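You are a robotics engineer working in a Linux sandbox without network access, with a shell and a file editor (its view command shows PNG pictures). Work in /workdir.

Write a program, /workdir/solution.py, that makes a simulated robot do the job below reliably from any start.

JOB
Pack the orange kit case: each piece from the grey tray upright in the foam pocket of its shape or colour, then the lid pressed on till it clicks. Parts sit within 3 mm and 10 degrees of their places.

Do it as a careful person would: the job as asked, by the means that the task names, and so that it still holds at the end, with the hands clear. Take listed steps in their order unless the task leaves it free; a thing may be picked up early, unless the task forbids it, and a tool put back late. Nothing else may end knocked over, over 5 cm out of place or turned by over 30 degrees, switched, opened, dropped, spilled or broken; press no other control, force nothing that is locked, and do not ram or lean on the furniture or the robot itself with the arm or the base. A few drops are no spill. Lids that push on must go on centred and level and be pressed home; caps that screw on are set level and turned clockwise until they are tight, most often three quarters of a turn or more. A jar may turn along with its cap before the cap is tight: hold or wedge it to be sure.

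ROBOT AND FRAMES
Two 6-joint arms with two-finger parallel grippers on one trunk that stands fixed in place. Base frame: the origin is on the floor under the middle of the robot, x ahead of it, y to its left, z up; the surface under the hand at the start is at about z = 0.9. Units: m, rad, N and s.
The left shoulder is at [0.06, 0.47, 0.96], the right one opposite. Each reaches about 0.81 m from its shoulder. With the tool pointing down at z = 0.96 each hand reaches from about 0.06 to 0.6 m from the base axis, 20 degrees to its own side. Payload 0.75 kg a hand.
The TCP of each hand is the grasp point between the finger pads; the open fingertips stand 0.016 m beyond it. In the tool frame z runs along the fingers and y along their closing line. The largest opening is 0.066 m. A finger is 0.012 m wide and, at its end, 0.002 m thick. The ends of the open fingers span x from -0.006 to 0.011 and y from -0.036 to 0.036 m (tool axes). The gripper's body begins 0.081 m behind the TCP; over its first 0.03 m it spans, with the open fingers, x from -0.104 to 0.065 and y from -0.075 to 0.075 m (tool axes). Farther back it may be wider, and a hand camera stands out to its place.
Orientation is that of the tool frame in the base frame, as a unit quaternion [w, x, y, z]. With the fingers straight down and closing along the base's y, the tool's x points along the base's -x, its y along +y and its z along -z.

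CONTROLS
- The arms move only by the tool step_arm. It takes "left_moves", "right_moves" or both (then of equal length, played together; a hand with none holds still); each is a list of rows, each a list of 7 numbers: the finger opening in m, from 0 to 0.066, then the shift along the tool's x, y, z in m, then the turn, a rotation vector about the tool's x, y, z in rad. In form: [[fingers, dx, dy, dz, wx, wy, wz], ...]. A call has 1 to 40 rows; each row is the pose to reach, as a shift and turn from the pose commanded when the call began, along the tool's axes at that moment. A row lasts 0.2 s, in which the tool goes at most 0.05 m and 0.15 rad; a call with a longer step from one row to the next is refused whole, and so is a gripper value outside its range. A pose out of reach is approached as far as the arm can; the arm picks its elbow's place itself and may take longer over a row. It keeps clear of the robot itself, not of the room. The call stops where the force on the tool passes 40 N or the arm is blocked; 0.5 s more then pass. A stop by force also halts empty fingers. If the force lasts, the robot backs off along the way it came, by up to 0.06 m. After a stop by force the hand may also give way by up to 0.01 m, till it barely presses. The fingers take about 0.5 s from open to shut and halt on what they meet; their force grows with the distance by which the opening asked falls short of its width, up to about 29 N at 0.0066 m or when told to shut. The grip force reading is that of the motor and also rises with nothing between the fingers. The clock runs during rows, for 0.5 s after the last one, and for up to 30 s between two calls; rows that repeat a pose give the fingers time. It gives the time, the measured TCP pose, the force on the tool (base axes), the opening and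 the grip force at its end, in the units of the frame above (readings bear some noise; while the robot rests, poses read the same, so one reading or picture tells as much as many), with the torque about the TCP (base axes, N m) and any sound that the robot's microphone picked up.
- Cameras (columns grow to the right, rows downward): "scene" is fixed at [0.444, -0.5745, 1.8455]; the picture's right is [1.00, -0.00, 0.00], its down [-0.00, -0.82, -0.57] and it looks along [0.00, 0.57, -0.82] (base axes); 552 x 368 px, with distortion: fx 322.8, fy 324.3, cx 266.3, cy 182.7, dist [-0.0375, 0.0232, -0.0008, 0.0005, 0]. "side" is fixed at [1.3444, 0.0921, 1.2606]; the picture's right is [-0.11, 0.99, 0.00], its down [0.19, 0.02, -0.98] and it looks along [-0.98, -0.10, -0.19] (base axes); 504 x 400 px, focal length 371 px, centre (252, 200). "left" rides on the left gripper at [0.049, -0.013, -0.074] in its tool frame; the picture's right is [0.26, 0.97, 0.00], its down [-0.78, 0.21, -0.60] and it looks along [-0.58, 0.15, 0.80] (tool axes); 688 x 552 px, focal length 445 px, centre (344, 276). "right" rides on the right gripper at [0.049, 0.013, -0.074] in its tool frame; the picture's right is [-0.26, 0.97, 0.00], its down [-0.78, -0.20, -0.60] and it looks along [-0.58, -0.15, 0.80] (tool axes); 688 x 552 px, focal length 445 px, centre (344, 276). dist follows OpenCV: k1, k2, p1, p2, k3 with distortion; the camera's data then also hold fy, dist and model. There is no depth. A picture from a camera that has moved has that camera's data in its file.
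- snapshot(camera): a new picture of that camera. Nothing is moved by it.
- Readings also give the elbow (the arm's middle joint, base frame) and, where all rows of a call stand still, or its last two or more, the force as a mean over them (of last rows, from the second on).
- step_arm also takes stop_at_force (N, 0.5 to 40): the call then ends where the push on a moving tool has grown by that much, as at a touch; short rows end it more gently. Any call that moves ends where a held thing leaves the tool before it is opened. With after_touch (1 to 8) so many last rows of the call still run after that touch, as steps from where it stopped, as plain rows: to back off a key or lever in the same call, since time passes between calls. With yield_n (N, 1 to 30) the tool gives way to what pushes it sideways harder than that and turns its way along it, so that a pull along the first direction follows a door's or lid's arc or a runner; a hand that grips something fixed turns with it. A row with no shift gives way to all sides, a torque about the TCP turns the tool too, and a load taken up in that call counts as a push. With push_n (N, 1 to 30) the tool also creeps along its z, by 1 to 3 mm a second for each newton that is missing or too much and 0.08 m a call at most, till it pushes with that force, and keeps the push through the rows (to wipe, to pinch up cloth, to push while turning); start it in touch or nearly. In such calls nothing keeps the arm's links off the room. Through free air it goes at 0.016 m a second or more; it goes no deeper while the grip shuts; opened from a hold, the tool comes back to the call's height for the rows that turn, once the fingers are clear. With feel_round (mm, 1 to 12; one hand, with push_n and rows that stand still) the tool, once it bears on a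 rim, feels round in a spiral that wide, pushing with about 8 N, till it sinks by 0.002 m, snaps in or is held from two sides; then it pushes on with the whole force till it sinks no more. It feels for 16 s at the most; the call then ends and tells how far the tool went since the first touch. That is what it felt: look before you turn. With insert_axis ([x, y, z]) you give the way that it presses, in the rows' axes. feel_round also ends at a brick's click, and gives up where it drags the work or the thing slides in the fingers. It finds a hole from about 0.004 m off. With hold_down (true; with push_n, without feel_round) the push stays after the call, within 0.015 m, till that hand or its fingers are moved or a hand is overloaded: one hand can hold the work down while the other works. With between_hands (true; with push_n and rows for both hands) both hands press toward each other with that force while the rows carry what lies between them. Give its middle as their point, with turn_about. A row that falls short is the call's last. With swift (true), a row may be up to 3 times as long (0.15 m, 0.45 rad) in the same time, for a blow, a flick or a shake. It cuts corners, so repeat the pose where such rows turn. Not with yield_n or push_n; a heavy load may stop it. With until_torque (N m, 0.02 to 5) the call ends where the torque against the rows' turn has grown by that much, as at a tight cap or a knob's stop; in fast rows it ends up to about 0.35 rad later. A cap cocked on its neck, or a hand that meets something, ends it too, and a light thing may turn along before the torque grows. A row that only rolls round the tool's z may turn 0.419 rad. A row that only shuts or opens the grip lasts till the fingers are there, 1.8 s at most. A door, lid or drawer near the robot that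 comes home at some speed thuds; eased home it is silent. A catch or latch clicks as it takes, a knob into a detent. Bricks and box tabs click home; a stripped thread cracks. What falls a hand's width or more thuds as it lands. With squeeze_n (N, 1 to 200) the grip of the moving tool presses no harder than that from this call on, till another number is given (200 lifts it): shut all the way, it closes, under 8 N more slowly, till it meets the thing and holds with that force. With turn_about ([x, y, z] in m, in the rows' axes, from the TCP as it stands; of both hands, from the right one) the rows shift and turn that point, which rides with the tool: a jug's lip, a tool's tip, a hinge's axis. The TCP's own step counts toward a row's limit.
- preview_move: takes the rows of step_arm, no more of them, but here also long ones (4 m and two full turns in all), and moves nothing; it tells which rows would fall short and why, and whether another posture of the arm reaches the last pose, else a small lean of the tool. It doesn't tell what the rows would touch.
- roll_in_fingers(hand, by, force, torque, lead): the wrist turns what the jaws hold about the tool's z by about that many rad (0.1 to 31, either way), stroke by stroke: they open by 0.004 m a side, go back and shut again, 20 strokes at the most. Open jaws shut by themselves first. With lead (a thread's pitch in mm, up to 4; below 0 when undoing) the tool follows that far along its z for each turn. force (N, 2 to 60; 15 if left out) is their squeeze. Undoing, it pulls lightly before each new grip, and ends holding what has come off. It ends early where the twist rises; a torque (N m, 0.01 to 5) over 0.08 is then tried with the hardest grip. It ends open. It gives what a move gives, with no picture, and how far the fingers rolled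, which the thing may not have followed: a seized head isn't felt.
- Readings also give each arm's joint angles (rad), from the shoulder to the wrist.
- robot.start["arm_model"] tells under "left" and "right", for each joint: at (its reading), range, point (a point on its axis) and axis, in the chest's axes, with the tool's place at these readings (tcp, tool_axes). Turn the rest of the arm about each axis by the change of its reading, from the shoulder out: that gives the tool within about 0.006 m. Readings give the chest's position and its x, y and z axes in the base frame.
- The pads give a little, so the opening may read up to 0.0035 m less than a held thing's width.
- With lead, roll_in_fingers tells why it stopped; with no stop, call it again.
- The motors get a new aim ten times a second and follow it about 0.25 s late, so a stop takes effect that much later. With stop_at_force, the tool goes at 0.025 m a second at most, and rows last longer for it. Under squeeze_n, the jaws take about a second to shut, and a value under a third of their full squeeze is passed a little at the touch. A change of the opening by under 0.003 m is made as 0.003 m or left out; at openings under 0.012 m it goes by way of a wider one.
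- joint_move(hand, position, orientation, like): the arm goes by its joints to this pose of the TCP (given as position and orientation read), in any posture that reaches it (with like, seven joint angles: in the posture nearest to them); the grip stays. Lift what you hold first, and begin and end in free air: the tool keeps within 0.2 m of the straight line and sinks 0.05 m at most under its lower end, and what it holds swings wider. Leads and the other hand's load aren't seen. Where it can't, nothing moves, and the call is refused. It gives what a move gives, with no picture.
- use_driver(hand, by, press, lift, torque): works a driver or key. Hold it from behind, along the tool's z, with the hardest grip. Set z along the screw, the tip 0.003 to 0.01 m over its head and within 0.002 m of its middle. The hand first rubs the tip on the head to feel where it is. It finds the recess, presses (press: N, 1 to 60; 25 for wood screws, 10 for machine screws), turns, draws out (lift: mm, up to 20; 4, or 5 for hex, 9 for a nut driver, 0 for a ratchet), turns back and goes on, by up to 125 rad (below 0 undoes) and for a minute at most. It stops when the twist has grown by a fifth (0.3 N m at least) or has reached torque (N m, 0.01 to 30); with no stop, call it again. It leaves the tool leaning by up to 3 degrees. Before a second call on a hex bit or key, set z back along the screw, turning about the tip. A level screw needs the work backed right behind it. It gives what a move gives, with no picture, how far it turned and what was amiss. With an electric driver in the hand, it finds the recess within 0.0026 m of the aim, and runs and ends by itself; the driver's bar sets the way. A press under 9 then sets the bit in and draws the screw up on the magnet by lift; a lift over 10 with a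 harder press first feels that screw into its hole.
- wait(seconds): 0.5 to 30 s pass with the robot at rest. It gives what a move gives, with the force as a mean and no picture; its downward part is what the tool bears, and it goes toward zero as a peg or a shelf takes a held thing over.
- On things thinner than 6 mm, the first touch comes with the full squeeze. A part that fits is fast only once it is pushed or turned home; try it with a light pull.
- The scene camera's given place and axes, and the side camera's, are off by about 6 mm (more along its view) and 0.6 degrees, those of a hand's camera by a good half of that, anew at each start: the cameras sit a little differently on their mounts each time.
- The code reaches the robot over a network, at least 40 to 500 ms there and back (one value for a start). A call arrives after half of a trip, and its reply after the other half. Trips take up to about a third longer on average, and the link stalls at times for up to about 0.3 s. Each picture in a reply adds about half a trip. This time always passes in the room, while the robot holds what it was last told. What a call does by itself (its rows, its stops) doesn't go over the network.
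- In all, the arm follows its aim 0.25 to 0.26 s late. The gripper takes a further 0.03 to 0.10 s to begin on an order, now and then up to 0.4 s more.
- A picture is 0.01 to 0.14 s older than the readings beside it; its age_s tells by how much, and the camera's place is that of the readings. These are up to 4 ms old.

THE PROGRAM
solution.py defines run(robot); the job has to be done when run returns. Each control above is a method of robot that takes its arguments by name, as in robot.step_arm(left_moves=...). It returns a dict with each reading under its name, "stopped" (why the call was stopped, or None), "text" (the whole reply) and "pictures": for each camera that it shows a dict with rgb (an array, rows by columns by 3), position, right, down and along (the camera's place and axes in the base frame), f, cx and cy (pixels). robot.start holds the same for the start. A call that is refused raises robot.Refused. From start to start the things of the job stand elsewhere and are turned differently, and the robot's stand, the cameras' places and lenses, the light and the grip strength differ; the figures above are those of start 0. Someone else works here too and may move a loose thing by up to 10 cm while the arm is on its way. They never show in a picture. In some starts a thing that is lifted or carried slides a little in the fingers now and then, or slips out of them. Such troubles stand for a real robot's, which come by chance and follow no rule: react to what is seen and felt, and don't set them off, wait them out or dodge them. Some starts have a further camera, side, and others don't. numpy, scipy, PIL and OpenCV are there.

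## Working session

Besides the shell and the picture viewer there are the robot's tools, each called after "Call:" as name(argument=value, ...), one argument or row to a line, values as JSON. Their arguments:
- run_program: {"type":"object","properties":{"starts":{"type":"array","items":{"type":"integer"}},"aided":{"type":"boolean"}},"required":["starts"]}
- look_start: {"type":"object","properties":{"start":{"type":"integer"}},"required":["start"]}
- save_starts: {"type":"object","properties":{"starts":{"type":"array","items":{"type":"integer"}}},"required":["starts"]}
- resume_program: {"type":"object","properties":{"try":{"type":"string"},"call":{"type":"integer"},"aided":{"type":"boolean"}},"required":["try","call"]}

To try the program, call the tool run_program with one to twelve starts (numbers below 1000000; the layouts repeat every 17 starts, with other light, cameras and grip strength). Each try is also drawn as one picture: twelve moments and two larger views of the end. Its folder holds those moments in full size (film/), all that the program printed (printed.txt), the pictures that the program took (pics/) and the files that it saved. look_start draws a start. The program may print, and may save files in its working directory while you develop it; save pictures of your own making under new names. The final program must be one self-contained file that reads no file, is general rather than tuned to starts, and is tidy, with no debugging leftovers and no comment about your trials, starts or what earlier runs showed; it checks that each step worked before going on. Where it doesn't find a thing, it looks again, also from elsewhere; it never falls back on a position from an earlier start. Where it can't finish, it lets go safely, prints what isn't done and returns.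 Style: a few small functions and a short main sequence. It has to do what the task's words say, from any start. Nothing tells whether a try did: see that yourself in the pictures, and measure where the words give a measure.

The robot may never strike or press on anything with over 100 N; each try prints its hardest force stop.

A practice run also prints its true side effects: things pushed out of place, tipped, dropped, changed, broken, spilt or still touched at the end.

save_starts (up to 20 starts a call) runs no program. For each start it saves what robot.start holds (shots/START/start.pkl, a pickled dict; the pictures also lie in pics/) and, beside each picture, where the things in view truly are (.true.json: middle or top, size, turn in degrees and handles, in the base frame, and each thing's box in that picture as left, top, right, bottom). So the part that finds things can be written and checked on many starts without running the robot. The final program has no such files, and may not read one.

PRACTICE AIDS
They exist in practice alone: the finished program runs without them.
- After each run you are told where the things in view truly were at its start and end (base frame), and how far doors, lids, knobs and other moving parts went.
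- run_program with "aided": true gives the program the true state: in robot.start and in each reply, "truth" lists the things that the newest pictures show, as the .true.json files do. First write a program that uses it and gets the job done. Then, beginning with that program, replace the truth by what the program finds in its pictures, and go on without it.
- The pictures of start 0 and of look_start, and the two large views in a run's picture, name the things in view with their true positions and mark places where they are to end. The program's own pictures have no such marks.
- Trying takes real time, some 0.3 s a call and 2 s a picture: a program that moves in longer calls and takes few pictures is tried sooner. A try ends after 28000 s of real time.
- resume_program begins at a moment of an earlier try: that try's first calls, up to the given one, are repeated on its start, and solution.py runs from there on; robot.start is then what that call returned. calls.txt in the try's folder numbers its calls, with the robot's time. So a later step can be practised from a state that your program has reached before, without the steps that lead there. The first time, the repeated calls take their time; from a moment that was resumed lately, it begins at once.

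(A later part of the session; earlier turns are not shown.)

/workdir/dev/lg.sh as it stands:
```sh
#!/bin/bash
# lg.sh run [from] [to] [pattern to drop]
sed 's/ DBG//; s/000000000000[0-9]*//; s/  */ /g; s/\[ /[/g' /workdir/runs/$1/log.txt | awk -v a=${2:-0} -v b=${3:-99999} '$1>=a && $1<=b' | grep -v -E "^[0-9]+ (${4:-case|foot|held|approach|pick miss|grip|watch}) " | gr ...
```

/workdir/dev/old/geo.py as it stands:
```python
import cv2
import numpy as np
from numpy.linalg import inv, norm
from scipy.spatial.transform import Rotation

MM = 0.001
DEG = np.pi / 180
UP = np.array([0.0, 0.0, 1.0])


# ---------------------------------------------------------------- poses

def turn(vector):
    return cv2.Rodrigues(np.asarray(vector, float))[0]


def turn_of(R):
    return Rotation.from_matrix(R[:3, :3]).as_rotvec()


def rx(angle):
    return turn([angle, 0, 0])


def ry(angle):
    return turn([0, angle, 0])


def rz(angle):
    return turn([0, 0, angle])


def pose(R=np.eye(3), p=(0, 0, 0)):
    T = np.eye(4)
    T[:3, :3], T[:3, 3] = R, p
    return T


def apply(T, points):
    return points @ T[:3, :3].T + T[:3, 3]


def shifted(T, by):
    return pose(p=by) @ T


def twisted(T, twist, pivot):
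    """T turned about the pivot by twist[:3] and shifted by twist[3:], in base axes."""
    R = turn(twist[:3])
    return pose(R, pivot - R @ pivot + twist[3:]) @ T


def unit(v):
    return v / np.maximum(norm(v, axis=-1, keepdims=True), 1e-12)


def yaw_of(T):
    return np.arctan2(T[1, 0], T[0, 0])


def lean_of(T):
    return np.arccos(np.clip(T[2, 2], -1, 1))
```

View /workdir/v/a.png

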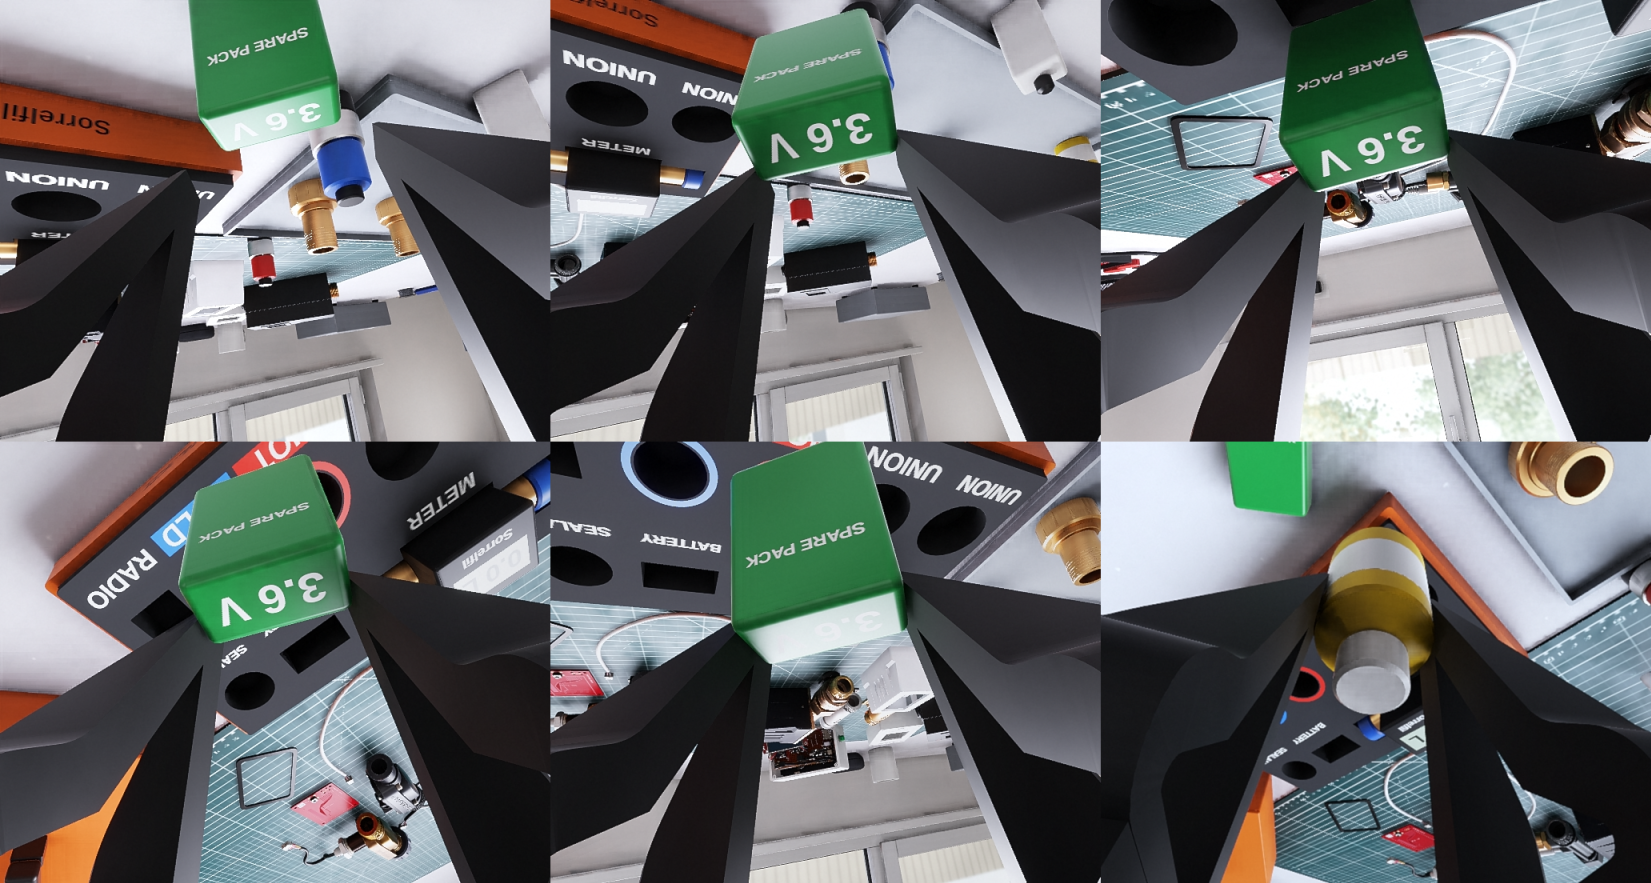

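```bash
cd /workdir/dev; ./lg.sh 032_start4 420 1100 | grep -v -E "locate .* True|not there case|found case" | head -60; ./lg.sh 032_start4 192 287 xx | grep -v foot | head -40
```

```text
892 seated radio 0.0 0 [0. 0. -0. -0. 0. 0.]
914 found radio [635.2 -552.9 928.3] 69 0.56 213
919 hop cold transmitter left slant 5 0.021 10.5 False [308.2 6. ]
927 STOP step_arm stopped in row 10 (left hand): the held thing left the tool; the commanded pose is now the measured one
928 lost cold transmitter
933 found cold transmitter [381.6 155.1 913. ] 93 0.72 210
936 not there radio
954 found radio [637. -557.2 924.8] 63 0.56 206
956 not there radio
976 found radio [625.1 -562.2 918.5] 95 0.57 182
978 not there radio
992 found radio [504.5 -475.3 936.9] 44 0.56 135
994 not there radio
1002 found radio [585. -551.2 929.5] 39 0.64 131
1004 not there radio
1010 found radio [408.9 113.8 929.9] 68 0.77 134
1014 not there radio
1030 found radio [600.4 -561.8 928.7] 23 0.58 125
1033 not there radio
1037 found radio [411.9 54.7 929.5] 1 0.58 121
1042 gone radio 0.12 124
1042 hop cold transmitter right slant -45 0.021 8.9 True [430.6 -121. ]
1082 Stopped by an error: TimeoutError('budget')
1082 Traceback (most recent call last):
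1084 STOP step_arm stopped in row 40 (right hand): the force on the tool changed by as much as was asked; the commanded pose now lies on the row's line, as far along as t
1085 heard: thud, thud, thud
1086 heard: thud
1088 Not in place: sealant, cold transmitter, radio, lid
192 locate battery 0.82 154 True [306.3 2.8 918.9] 0.0
192 hop battery right slant 10 0.036 7.4 True [497.6 -115.7]
196 approach 0.59 154 [-0.1 -0.3 0.7 3.5 3.5 3.4]
199 pick miss [1.2 0. 1.2]
200 grip 0.035 0.036 30.6 [1. 0.2 0.8]
202 held battery 0.69 0.69 105 [-0.2 0.3 -0. -0.8 -0.3 -1. ]
204 held battery 0.74 0.74 107 [-0. -0.1 0.2 0.3 0.1 0.1]
204 case 0.85 113 0.85 114 [0.2 -0.1 0.1 1.3 0.3 -1.1]
206 held battery 0.59 0.59 107 [-0. -0. -0.1 -0.1 -0.2 -0. ]
206 case 0.85 113 0.0 0 [0.2 -0.1 0. -0. -0. -1.1]
213 case 0.0 0 0.0 0 [0. 0. -0. 0. 0. 0.]
213 case 0.0 0 0.0 0 [0. 0. -0. 0. 0. 0.]
284 case 0.74 101 0.74 101 [-0.1 -0.2 -0.1 -0.6 -0.1 -0.1]
287 case 0.81 111 0.81 111 [0.3 -0. 0.1 0.6 0.3 -1.3]
287 seated battery 0.76 184 [-1.6 0.1 -0.6 -1.1 -0.4 0.8]
```

```bash
cd /workdir/src; wc -l *; cat head.txt geo.py shape.py things.py
```

```text
      0 __pycache__
    230 arm.py
    202 bench.py
     62 calib.py
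     94 find.py
     79 geo.py
    115 handle.py
      6 head.txt
     75 lid.py
     78 plan.py
    180 see.py
     97 shape.py
    177 task.py
     74 things.py
   1469 total
"""Pack the orange kit case and press its lid on.

The hand cameras find each thing by fitting its known shape to the edges in their pictures. Both arms are first
calibrated on the case. Each piece is then picked, lowered into its pocket and checked there; last, the lid is hooked
over the foam while the other hand watches, and pressed down until it clicks.
"""
import copy
import re
from collections import namedtuple
from contextlib import suppress

import cv2
import numpy as np
from numpy.linalg import inv, norm
from scipy.optimize import least_squares
from scipy.spatial.transform import Rotation

MM = 0.001
DEG = np.pi / 180
UP = np.array([0.0, 0.0, 1.0])
TABLE = 0.9


# ---------------------------------------------------------------- poses

def turn(vector):
    return cv2.Rodrigues(np.asarray(vector, float))[0]


def turn_of(R):
    return Rotation.from_matrix(R[:3, :3]).as_rotvec()


def rx(angle):
    return turn([angle, 0, 0])


def ry(angle):
    return turn([0, angle, 0])


def rz(angle):
    return turn([0, 0, angle])


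def pose(R=np.eye(3), p=(0, 0, 0)):
    T = np.eye(4)
    T[:3, :3], T[:3, 3] = R, p
    return T


def apply(T, points):
    return points @ T[:3, :3].T + T[:3, 3]


def shifted(T, by):
    return pose(p=by) @ T


def twisted(T, twist, pivot):
    """T turned about the pivot by twist[:3] and shifted by twist[3:], in base axes."""
    R = turn(twist[:3])
    return pose(R, pivot - R @ pivot + twist[3:]) @ T


def twist_between(A, B, pivot):
    """The twist about the pivot that takes A to B."""
    D = B @ inv(A)
    return np.r_[turn_of(D), apply(D, pivot) - pivot]


def unit(v):
    return v / np.maximum(norm(v, axis=-1, keepdims=True), 1e-12)


def yaw_of(T):
    return np.arctan2(T[1, 0], T[0, 0])


def lean_of(T):
    return np.arccos(np.clip(T[2, 2], -1, 1))


def levelled(T, height=None):
    return pose(rz(yaw_of(T)), [T[0, 3], T[1, 3], T[2, 3] if height is None else height])
from geo import *
# ---------------------------------------------------------------- shapes

COLOURS = ["red", "blue", "green", "yellow", "brass", "orange", "black", "foam", "white", "grey"]


def outline(size, at=(0, 0), inset=0.0):
    """Corners of a circle (one number: its diameter) or of a rectangle, in mm."""
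    if np.isscalar(size):
        a = np.arange(32) * np.pi / 16
        return np.c_[np.cos(a), np.sin(a)] * (size / 2 - inset) * 1.003 + at
    return np.array([[1, 1], [-1, 1], [-1, -1], [1, -1]]) * (np.array(size) / 2 - inset) + at


class Solid:
    """A convex prism between two polygons (mm), grown by a bevel; flat ones are mere marks."""

    def __init__(self, colour, foot, top, bevel=0.0):
        self.colour, self.bevel = colour, bevel * MM
        self.foot, self.top = foot * MM, top * MM
        self.flat = np.allclose(foot, top)
        along = np.roll(self.top, -1, 0) - self.top
        self.cap = unit(np.cross(along[0], along[1]))
        self.sides = unit(np.cross(along, self.cap if self.flat else self.top - self.foot))
        self.normals = np.vstack([self.sides, self.cap, -self.cap])
        self.corners = np.vstack([self.foot, self.top])
        self.offsets = (self.corners @ self.normals.T).max(0) + 0.55 * self.bevel

    def edges(self, spacing):
        """Rows of point, direction, both faces' normals, sharpness, bevel and colour along the edges."""
        rows, n = [], len(self.top)
        for i in range(n):
            side = self.sides[i]
            lines = [(self.top[i], self.top[(i + 1) % n], self.cap, side, True)]
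            if not self.flat:
                lines += [(self.foot[i], self.foot[(i + 1) % n], -self.cap, side, True),
                          (self.foot[i], self.top[i], self.sides[i - 1], side, n < 8)]
            for a, b, one, other, sharp in lines:
                count = int(norm(b - a) / spacing + 0.7071) or 1
                rest = [*unit(b - a), *one, *other, -1 if self.flat else sharp, self.bevel, COLOURS.index(self.colour)]
                rows += [[*(a + (b - a) * (k + 0.5) / count), *rest] for k in range(count)]
        return rows


def prism(colour, size, z0, z1=None, at=(0, 0), bevel=0.0, top=None, axes=np.eye(3)):
    ends = [(size, z0 + bevel), (top or size, z0 if z1 is None else z1 - bevel)]
    foot, head = (np.insert(outline(s, at, bevel), 2, z, axis=1) @ axes.T for s, z in ends)
    return Solid(colour, foot, head, bevel)


class Shape:
    """What a thing looks like: solids in its own frame, whose origin is the middle of its foot."""

    def __init__(self, solids, spacing=1.5):
        self.solids = [s for s in solids if not s.flat]
        self.edges = np.array([row for s in solids for row in s.edges(spacing * MM)])
        self.corners = np.vstack([s.corners for s in self.solids])
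        self.centre = (self.corners.min(0) + self.corners.max(0)) / 2
        self.radius = norm(self.corners - self.centre, axis=1).max() + 2 * MM

    def contour(self, eye):
        """Points on the edges that an eye sees, their outward normals, colours, and which are creases."""
        e = self.edges
        ray = unit(e[:, :3] - eye)
        one, other = (ray * e[:, 6:9]).sum(1) < 0, (ray * e[:, 9:12]).sum(1) < 0
        crease = one & other & (e[:, 12] > 0)
        keep = np.where(e[:, 12] < 0, one, (one != other) | crease)
        e, ray, crease = e[keep], ray[keep], crease[keep]
        middle = unit(e[:, 6:9] * (e[:, 12:13] >= 0) + e[:, 9:12])
        out = unit(np.cross(e[:, 3:6], ray))
        out *= np.where((out * middle).sum(1) < 0, -1, 1)[:, None]
        points = e[:, :3] + e[:, 13:14] * np.where(crease[:, None], middle, out)
        seen = ~self.hides(eye, points)
        return points[seen], out[seen], e[seen, 14].astype(int), crease[seen]

    def hides(self, eye, points, grow=-0.3 * MM):
        """Which points lie behind or inside this shape, seen from the eye."""
        hidden = np.zeros(len(points), bool)
        near = np.flatnonzero(norm(np.cross(unit(points - eye), self.centre - eye), axis=1) < self.radius)
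        for solid in self.solids if len(near) else ():
            rate = (points[near] - eye) @ solid.normals.T
            t = (solid.offsets + grow - solid.normals @ eye) / np.where(rate == 0, 1e-12, rate)
            enter, leave = np.where(rate < 0, t, 0).max(1), np.where(rate >= 0, t, 1).min(1)
            hidden[near] |= enter < np.minimum(leave, 1)
        return hidden

    def distance(self, points):
        """How far points in the shape's frame are from it, its solids taken as boxes and cylinders."""
        nearest = np.full(len(points), np.inf)
        for solid in self.solids:
            low, high = solid.corners.min(0) - solid.bevel, solid.corners.max(0) + solid.bevel
            off = abs(points - (low + high) / 2)
            if len(solid.top) > 4 and solid.cap[2] > 0.9:
                off[:, :2] = norm(off[:, :2], axis=1, keepdims=True) * [1, 0]
            off -= (high - low) / 2
            nearest = np.minimum(nearest, norm(np.maximum(off, 0), axis=1) + np.minimum(off.max(1), 0))
        return nearest
from shape import *
# ---------------------------------------------------------------- the kit (sizes in mm)

FOAM_TOP, POCKET_FLOOR, LID_SEAT = 30, 10, 24
STANDING = np.eye(3)
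FALLEN = [ry(lean * DEG) for lean in (90, 70, 110, 45, 22, 180)]
ROLLED = [rx(lean * DEG) for lean in (90, 60, 25)]


class Kind:
    """A sort of thing.

    folds: how often it looks alike in a full turn (24 for round things); rests: how it may lie if not upright;
    marks: patches that give it away, as colour, place and size; grips: yaw, width and place.
    """

    def __init__(self, name, solids, folds, rests, marks, grips=(), spacing=1.5):
        self.name, self.shape, self.folds = name, Shape(solids, spacing), folds
        self.rests, self.marks, self.grips = rests, marks, grips

    def resting(self, rest, yaw, floor):
        low = min((s.corners @ rest[2]).min() - s.bevel for s in self.shape.solids)
        return pose(rz(yaw) @ rest, [0, 0, floor - low])


def transmitter(name, colour):
    solids = [prism("black", 23, 0, 12.6, bevel=1), prism("grey", 24, 11.6, 25, bevel=0.7),
              prism(colour, 20.8, 24, 46.5, bevel=1.5), prism("black", 11.7, 45.5, 52, bevel=1)]
    return Kind(name, solids, 24, FALLEN, [(colour, (0, 0, 36), 22)], [(0, 21, (0, 0, 36))])


def case_solids():
    def patch(colour, size, x, y):
        return prism(colour, size, FOAM_TOP, at=(x, y))

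    half = np.array([[56, -14], [56, 14], [26, 14], [26, 21], [-26, 21], [-26, 14]])
    cross = np.insert(np.vstack([half, -half]) + [-48, 38], 2, FOAM_TOP, axis=1)
    return [prism("orange", (236, 150), 0, LID_SEAT, bevel=1), prism("foam", (228, 142), 23, FOAM_TOP, bevel=0.4),
            patch("black", 35.8, -90, -30), patch("black", 35.8, -42, -30), patch("black", (24, 24), 90, -30),
            patch("red", 34.2, 4, -30), patch("foam", 27.7, 4, -30), patch("red", (40.2, 11.2), 4, -58),
            patch("blue", 34.2, 47, -30), patch("foam", 27.7, 47, -30), patch("blue", (40.2, 11.2), 47, -58),
            Solid("black", cross, cross), patch("black", (38, 22), 42, 38), patch("black", 30.8, 90, 38)]


def meter_solids():
    def tube(colour, diameter, x0, x1, bevel):
        return prism(colour, diameter, x0, x1, at=(-13, 0), bevel=bevel, axes=ry(90 * DEG))

    return [prism("black", (49.5, 39.5), 0, 46, bevel=1.5), prism("white", (38, 18), 46, at=(0, 4)),
            tube("brass", 22, -42.5, 42.5, 0), tube("blue", 26, 42.5, 55, 1), tube("blue", 26, -55, -42.5, 1)]


CASE = Kind("case", case_solids(), 1, [],
            [("red", (4, -50, 30), 27), ("blue", (47, -50, 30), 27), ("foam", (0, 0, 30), 180)], spacing=2.5)
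LID = Kind("lid", [prism("orange", (236, 150), 0, 46, bevel=0.5), prism("black", (89.6, 13.6), 60, 72, bevel=2),
                   *(prism("black", (12, 13.8), 46, 61, at=(x, 0), bevel=0.5) for x in (-39, 39))],
           2, [], [("black", (0, 0, 64), 42), ("orange", (0, 0, 40), 200)],
           [(0, 14, (x, 0, 65)) for x in (0, -10, -20)], spacing=3)
METER = Kind("meter", meter_solids(), 2, ROLLED + FALLEN[4:],
             [("blue", (49, 0, 13), 20), ("blue", (-49, 0, 13), 20)], [(0, 40, (0, 0, 35)), (90, 50, (0, 0, 38))])
BATTERY = Kind("battery", [prism("green", (36, 20), 0, 50, bevel=1.5)], 2, ROLLED + FALLEN[:5],
               [("green", (0, 0, 25), 38)], [(0, 20, (0, 0, 37)), (90, 36, (0, 0, 37))])
BOTTLE = Kind("sealant", [prism("yellow", 29, 0, 35.6, bevel=1), prism("white", 29.4, 9, 26.7),
                          prism("yellow", 28, 35.1, 42, top=16), prism("white", 16, 41, 52, bevel=1)],
              24, FALLEN, [("yellow", (0, 0, 35), 22)], [(0, 29, (0, 0, 29))])
RADIO = Kind("radio", [prism("white", (22, 22), 0, 45, bevel=1.5), prism("black", 8, 44, 53, bevel=1)],
             4, FALLEN, [("black", (0, 0, 49), 9), ("white", (0, 0, 23), 32)], [(0, 22, (0, 0, 35))])
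UNION = Kind("union", [prism("brass", 34.2, 0, 14.5, bevel=1), prism("brass", 25.8, 12.5, 16.5, bevel=0.7),
                       prism("brass", 20.6, 14.5, 46, bevel=0.5), prism("black", 15, 46)],
             24, FALLEN, [("brass", (0, 0, 18), 34)], [(0, 21, (0, 0, 35))])
HOT, COLD = transmitter("hot transmitter", "red"), transmitter("cold transmitter", "blue")

POCKETS = [(METER, -48, 38), (BATTERY, 42, 38), (BOTTLE, 90, 38),
           (HOT, 4, -30), (COLD, 47, -30), (RADIO, 90, -30), (UNION, -42, -30), (UNION, -90, -30)]wc: __pycache__: Is a directory
```

```bash
cd /workdir/src; cat see.py find.py
```

```text
from things import *
# ---------------------------------------------------------------- seeing

Match = namedtuple("Match", "T quality count information")


def step(x, low, high):
    return np.clip((x - low) / (high - low), 0, 1)


def colour_maps(rgb):
    """How well each pixel agrees with each of COLOURS, from 0 to 1; last, with brass and the glints on it."""
    hue, saturation, value = cv2.split(cv2.cvtColor(rgb, cv2.COLOR_RGB2HSV))
    saturation *= value / (value + 12)
    vivid, tinted, pale = step(saturation, 0.3, 0.48), step(saturation, 0.19, 0.34), step(saturation, 0.36, 0.2)

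    def near(centre, width):
        return step(abs((hue - centre + 180) % 360 - 180), width + 7, width)

    brass, dull = near(31, 11) * tinted, step(saturation, 0.5, 0.3)
    glints = 0.8 * step(value, 205, 240) * cv2.dilate(brass, np.ones((21, 21)))
    black = np.maximum(dull * step(value, 110, 50), step(value, 65, 40))
    return [near(0, 9) * vivid, near(218, 16) * vivid, near(138, 18) * tinted, near(50, 7) * vivid, brass,
            near(19, 8) * vivid, black, dull * step(value, 130, 85),
            pale * step(value, 70, 120), pale * step(value, 30, 60), np.maximum(brass, glints)]


def balanced(rgb):
    """The picture with the cast of its bright, pale parts taken out."""
    some = rgb[::4, ::4].reshape(-1, 3)
    high, low = some.max(1), some.min(1)
    pale = some[(high < 252) & (low > 110) & (high - low < 0.2 * high)]
    if len(pale) < 200:
        return rgb
    white = np.median(pale[pale.sum(1) >= np.percentile(pale.sum(1), 60)], axis=0)
    return rgb * (white.mean() / white)


def sample(image, at):
    flat = at.astype(np.float32).reshape(-1, at.shape[-2], 2)
    values = cv2.remap(image, flat, None, cv2.INTER_LINEAR, borderMode=cv2.BORDER_REPLICATE)
    return values.reshape(at.shape[:-1] + image.shape[2:])


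class View:
    """One picture, with the camera's pose T and a mask of the pixels that the fingers leave free."""

    def __init__(self, picture):
        self.f, self.centre = picture["f"], np.array([picture["cx"], picture["cy"]]) - 0.5
        axes = np.c_[picture["right"], picture["down"], picture["along"]]
        self.T = pose(Rotation.from_matrix(axes).as_matrix(), picture["position"])
        self.picture, rgb = picture, picture["rgb"]
        if "dist" in picture:
            K = np.array([[self.f, 0, self.centre[0]], [0, self.f, self.centre[1]], [0, 0, 1]])
            lens = K.copy()
            lens[1, 1] = picture.get("fy", self.f)
            rgb = cv2.undistort(rgb, lens, np.asarray(picture["dist"], float), None, K)
        rgb = balanced(rgb.astype(np.float32))
        self.blurred = {s: cv2.GaussianBlur(rgb, (0, 0), 0.7 * s) for s in (1, 2, 4)}
        self.colours = (255 * np.array(colour_maps(self.blurred[1]))).astype(np.uint8)
        self.free = np.zeros(rgb.shape[:2], np.uint8)
        self.free[3:-3, 3:-3] = 1

    def placed(self, T):
        """The same picture, taken as seen from the camera pose T."""
        view = copy.copy(self)
        view.T = T
        return view

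    def pixels(self, points):
        local = apply(inv(self.T), points)
        return local[..., :2] / np.maximum(local[..., 2:], 0.004) * self.f + self.centre

    def point_at(self, pixel, height):
        ray = self.T[:3, :3] @ np.append((pixel - self.centre) / self.f, 1)
        return self.T[:3, 3] + ray * (height - self.T[2, 3]) / min(ray[2], -0.01)

    def is_free(self, pixels):
        inside = np.clip(pixels + 0.5, 0, np.array(self.free.shape[::-1]) - 1).astype(int)
        return self.free[inside[..., 1], inside[..., 0]] > 0

    def cover(self, corners, margin):
        hull = cv2.convexHull(self.pixels(corners).astype(np.int32))
        cv2.fillConvexPoly(self.free, hull, 0)
        cv2.polylines(self.free, [hull], True, 0, 2 * margin)

    def sees(self, points, others):
        """Which points are in the picture and hidden neither by the fingers nor by other shapes at their poses."""
        seen = self.is_free(self.pixels(points))
        for other, at in others:
            back, grow = inv(at), 2 * MM if other.radius < 0.1 else -0.8 * MM
            seen[seen] = ~other.hides(apply(back, self.T[:3, 3]), apply(back, points[seen]), grow)
        return seen

    def contour(self, shape, T, others=()):
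        """The visible edge points of a shape at pose T: places, pixels, pixel normals, colours, creases."""
        points, out, colour, crease = shape.contour(apply(inv(T), self.T[:3, 3]))
        points, normals = apply(T, points), unit((out @ T[:3, :3].T @ self.T[:3, :3])[:, :2])
        seen = self.sees(points, others)
        return points[seen], self.pixels(points[seen]), normals[seen], colour[seen], crease[seen]

    def edge_strength(self, at, normals, colour, crease, scale):
        """The contrast across edges at these pixels, and how well the colours beside them agree."""
        image, across = self.blurred[scale], normals[:, None] * scale
        change = sample(image, at + 0.7 * across) - sample(image, at - 0.7 * across)
        dark = ((colour == COLOURS.index("black")) | (colour == COLOURS.index("foam"))) & ~crease
        contrast = np.where(dark[:, None], np.maximum(change.sum(-1), 0) / 3 ** 0.5, norm(change, axis=-1))
        layers = self.colours.reshape(-1, self.free.shape[1])
        at, across = np.clip(at, 0, np.array(self.free.shape[::-1]) - 1), normals[:, None] * (1.5 + scale)
        shiny = np.where(colour == COLOURS.index("brass"), len(COLOURS), colour)
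        inside, outside = (sample(layers, at + side * across + layer[:, None, None] * [0, len(self.free)]) / 255
                           for side, layer in ((-1, shiny), (1, colour)))
        vivid = (colour < COLOURS.index("black")) & ~crease
        return contrast, inside * (1 - 0.8 * outside * vivid[:, None])


def edge_score(contrast, agreement):
    return contrast / (contrast + 10) * (0.15 + 0.85 * agreement)


def best_shift(view, contour, reach, scale):
    """The shift in the picture, within reach, at which a contour matches best, and its score."""
    _, pixels, normals, colour, crease = (x[::len(contour[0]) // 100 + 1] for x in contour)
    line = np.arange(-(reach // scale), reach // scale + 1) * scale
    shifts = np.stack(np.meshgrid(line, line), -1).reshape(-1, 2)
    at = pixels[:, None] + shifts
    scores = edge_score(*view.edge_strength(at, normals, colour, crease, scale))
    score = np.where(view.is_free(at), scores, 0.2).mean(0) * (1 - 0.1 * (shifts ** 2).sum(1) / reach ** 2)
    return shifts[score.argmax()], score.max()


def nearest_edges(view, contour, reach, scale):
    """For each contour point: how far along its normal the edge lies, and how sure that is."""
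    _, pixels, normals, colour, crease = contour
    line = np.arange(-reach, reach + 0.1, scale / 2)
    at = pixels[:, None] + normals[:, None] * line[:, None]
    contrast, agreement = view.edge_strength(at, normals, colour, crease, scale)
    left, middle, right = contrast[:, :-2], contrast[:, 1:-1], contrast[:, 2:]
    score = edge_score(middle, agreement[:, 1:-1]) * (middle >= left) * (middle > right) * view.is_free(at[:, 1:-1])
    best = np.arange(len(at)), (score * (1 - 0.5 * (line[1:-1] / reach) ** 2)).argmax(1)
    vertex = (right - left)[best] / np.maximum((2 * middle - left - right)[best], 1e-6) / 2
    return line[1:-1][best[1]] + np.clip(vertex, -0.5, 0.5) * scale / 2, score[best]


def edge_rows(view, contour, pivot, reach, scale):
    """For each contour point: how it moves with a twist, how far it is off, how sure that is, its weight."""
    points, _, normals, _, crease = contour
    if reach > 12:
        offset, sure = normals @ best_shift(view, contour, reach, scale)[0], np.full(len(points), 0.5)
    else:
        offset, sure = nearest_edges(view, contour, reach, scale)
    local = apply(inv(view.T), points)
    slope = np.c_[normals, -(normals * local[:, :2]).sum(1) / local[:, 2]] * view.f / local[:, 2:] @ view.T[:3, :3].T
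    return np.c_[np.cross(points - pivot, slope), slope, offset, sure, np.where(crease, 0.3, 1)]


def fit(views, shape, start, spread, others=(), reach=0, pivot=None):
    """Move a shape from a start pose until its edges lie on those in the views.

    spread: how far off the start may be, as a twist about the pivot; reach: the same in pixels.
    """
    pivot = apply(start, shape.centre) if pivot is None else pivot
    twist, T, prior = np.zeros(6), start, np.diag(np.asarray(spread, float) ** -2.0)
    coarse = [(reach, 2 if reach < 30 else 4)] * (reach > 12) + [(12, 2)] * (reach > 6)
    for width, scale in coarse + [(6, 2), (5, 1), (3.5, 1), (2.5, 1), (2.5, 1)]:
        contours = [(view, view.contour(shape, T, others)) for view in views]
        rows = [edge_rows(view, c, pivot + twist[3:], width, scale) for view, c in contours if len(c[0]) >= 12]
        if not rows:
            return Match(start, 0.0, 0, prior)
        rows = np.vstack(rows)
        J, (offset, sure, worth) = rows[:, :6], rows[:, 6:].T
        change, tolerance = np.zeros(6), 0.35 * width
        for _ in range(4):
            weight = sure * worth / (tolerance ** 2 + (offset - J @ change) ** 2)
            information = J.T * weight @ J + prior
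            change = np.linalg.solve(information, J.T * weight @ offset - prior @ twist)
        twist += change
        T = twisted(start, twist, pivot)
    support = sure / (1 + ((offset - J @ change) / 1.5) ** 4)
    return Match(T, np.average(support, weights=worth), len(J), information)
from see import *
# ---------------------------------------------------------------- spotting

REACH = np.array([[0.15, -0.68], [0.82, 0.68]])


def within(area, points):
    """Which points lie over an area, given by its lowest and its highest x and y."""
    return ((area[0] < points[..., :2]) & (points[..., :2] < area[1])).all(-1)


def blobs(view, colour, size, height, area):
    """Middles of the patches of a colour that are about that large, if they lie at that height."""
    mask = cv2.morphologyEx((view.colours[COLOURS.index(colour)] > 127) * view.free, cv2.MORPH_OPEN, np.ones((2, 2)))
    _, _, stats, middles = cv2.connectedComponentsWithStats(mask)
    for count, middle in zip(stats[1:, cv2.CC_STAT_AREA], middles[1:]):
        if count > 5 and within(area, point := view.point_at(middle, height)):
            expected = size * view.f / norm(point - view.T[:3, 3])
            if 0.45 < count ** 0.5 / expected < 1.6:
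                yield middle


def guesses(view, kind, rest, pixel, place, floor):
    """Poses of a kind in one way of resting, turned all round, that have a place of it at this pixel."""
    round_and_upright = kind.folds == 24 and rest is STANDING
    span = 360 // kind.folds if rest is STANDING and kind is not METER else 360
    for yaw in [0] if round_and_upright else range(0, span, 10 if kind.shape.radius > 0.1 else 20):
        T = kind.resting(rest, yaw * DEG, floor)
        point = apply(T, place)
        yield shifted(T, view.point_at(pixel, point[2]) - point)


def spot(view, kind, others=(), upright=True, area=REACH):
    """The matches of a kind of thing in a view, the best first: upright on the bench, or else lying anyhow."""
    shape, matches = kind.shape, []
    rests, floor = ([STANDING], TABLE + 0.003 * (shape.radius < 0.1)) if upright else (kind.rests + [STANDING], TABLE + 0.01)
    spread = [0.02, 0.02, 0.2, 0.01, 0.01, 0.002] if upright else [0.25, 0.25, 0.25, 0.015, 0.015, 0.015]
    for colour, place, size in kind.marks:
        for pixel in blobs(view, colour, size * MM, floor + 0.03, area):
            ranked = []
            for T in (T for rest in rests for T in guesses(view, kind, rest, pixel, np.array(place) * MM, floor)):
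                contour, away = view.contour(shape, T, others), norm(T[:3, 3] - view.T[:3, 3])
                if len(contour[0]) > 40:
                    reach = int(np.clip(0.3 * shape.radius * view.f / away, 6, 48))
                    shift, score = best_shift(view, contour, reach, 2 if reach < 18 else 4)
                    centre = apply(T, shape.centre)
                    ranked.append((score, shifted(T, view.point_at(view.pixels(centre) + shift, centre[2]) - centre)))
            for score, T in sorted(ranked, key=lambda r: -r[0])[:3 if upright else 8]:
                if score > 0.2:
                    matches.append(fit([view], shape, T, spread, others, 8))
    return sorted(matches, key=lambda m: -m.quality)


def is_radio(view, match, others, strict):
    """Whether a match has the radio's plain white body; if strict, it must also be a clear one, with the black knob."""
    body, knob = (Shape([solid]) for solid in RADIO.shape.solids)
    core = apply(match.T, np.mgrid[-8:9:4, -8:9:4, 3:43:3].reshape(3, -1).T * MM)
    if (seen := view.sees(core, others + [(knob, match.T)])).sum() < 30:
        return False
    rgb = sample(view.blurred[1], view.pixels(core[seen])[None])[0] + 1
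    dull, usual = np.percentile(rgb.min(1), [15, 50])
    plain = dull > 0.68 * usual and np.median(rgb.min(1) / rgb.max(1)) > (0.9 if strict else 0.8)
    if not (plain and strict):
        return plain
    topped = fit([view], knob, match.T, [1e-4] * 3 + [1e-3] * 3, [(body, match.T)])
    return match.count > 120 and min(match.quality, topped.quality) > 0.55


def lettered_end_up(view, T):
    """A fallen battery's pose with its lettered end as its top; None if the view shows neither end."""
    face = np.array([[(x, y, 50) for x in range(-13, 14)] for y in range(-5, 6)]) * MM
    poses = [T, T @ pose(rx(np.pi), 50 * MM * UP)]
    for facing, other in (poses, poses[::-1]):
        pixels = view.pixels(apply(facing, face))
        if apply(inv(facing), view.T[:3, 3])[2] - 50 * MM > 0.3 * norm(view.T[:3, 3] - T[:3, 3]) and view.is_free(pixels).all():
            dull, bright = np.percentile(sample(view.blurred[1], pixels)[..., 0], [20, 90])
            print("DBG letters", dull, bright)
            return facing if bright - dull > 18 + 0.2 * dull else other
    return None


def bare_table(view, case):
    """Points of bare table on the robot's side of the case, each with the radius that is bare round it."""
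    cell = 0.004
    x, y = np.meshgrid(np.arange(-0.26, 0, cell), np.arange(-0.26, 0.26, cell), indexing="ij")
    points = np.stack([x + case[0, 3], y + case[1, 3], np.full(x.shape, TABLE)], -1)
    pixels = view.pixels(points)
    light = np.log(sample(view.blurred[1], pixels).min(-1) + 10)
    smooth = np.hypot(*np.gradient(light)) < 0.1
    bare = smooth & view.is_free(pixels) & (light > np.percentile(light, 85) - 0.6)
    _, patches = cv2.connectedComponents(np.pad(bare, 1).astype(np.uint8), connectivity=4)
    beside = patches[1:-1, 1:-1][(abs(x + 0.11) < 0.02) & (abs(y) < 0.1)]
    radius = cv2.distanceTransform(np.isin(patches, beside[beside > 0]).astype(np.uint8), cv2.DIST_L2, 5)
    return points[(radius := radius[1:-1, 1:-1]) > 0], radius[radius > 0] * cell
```

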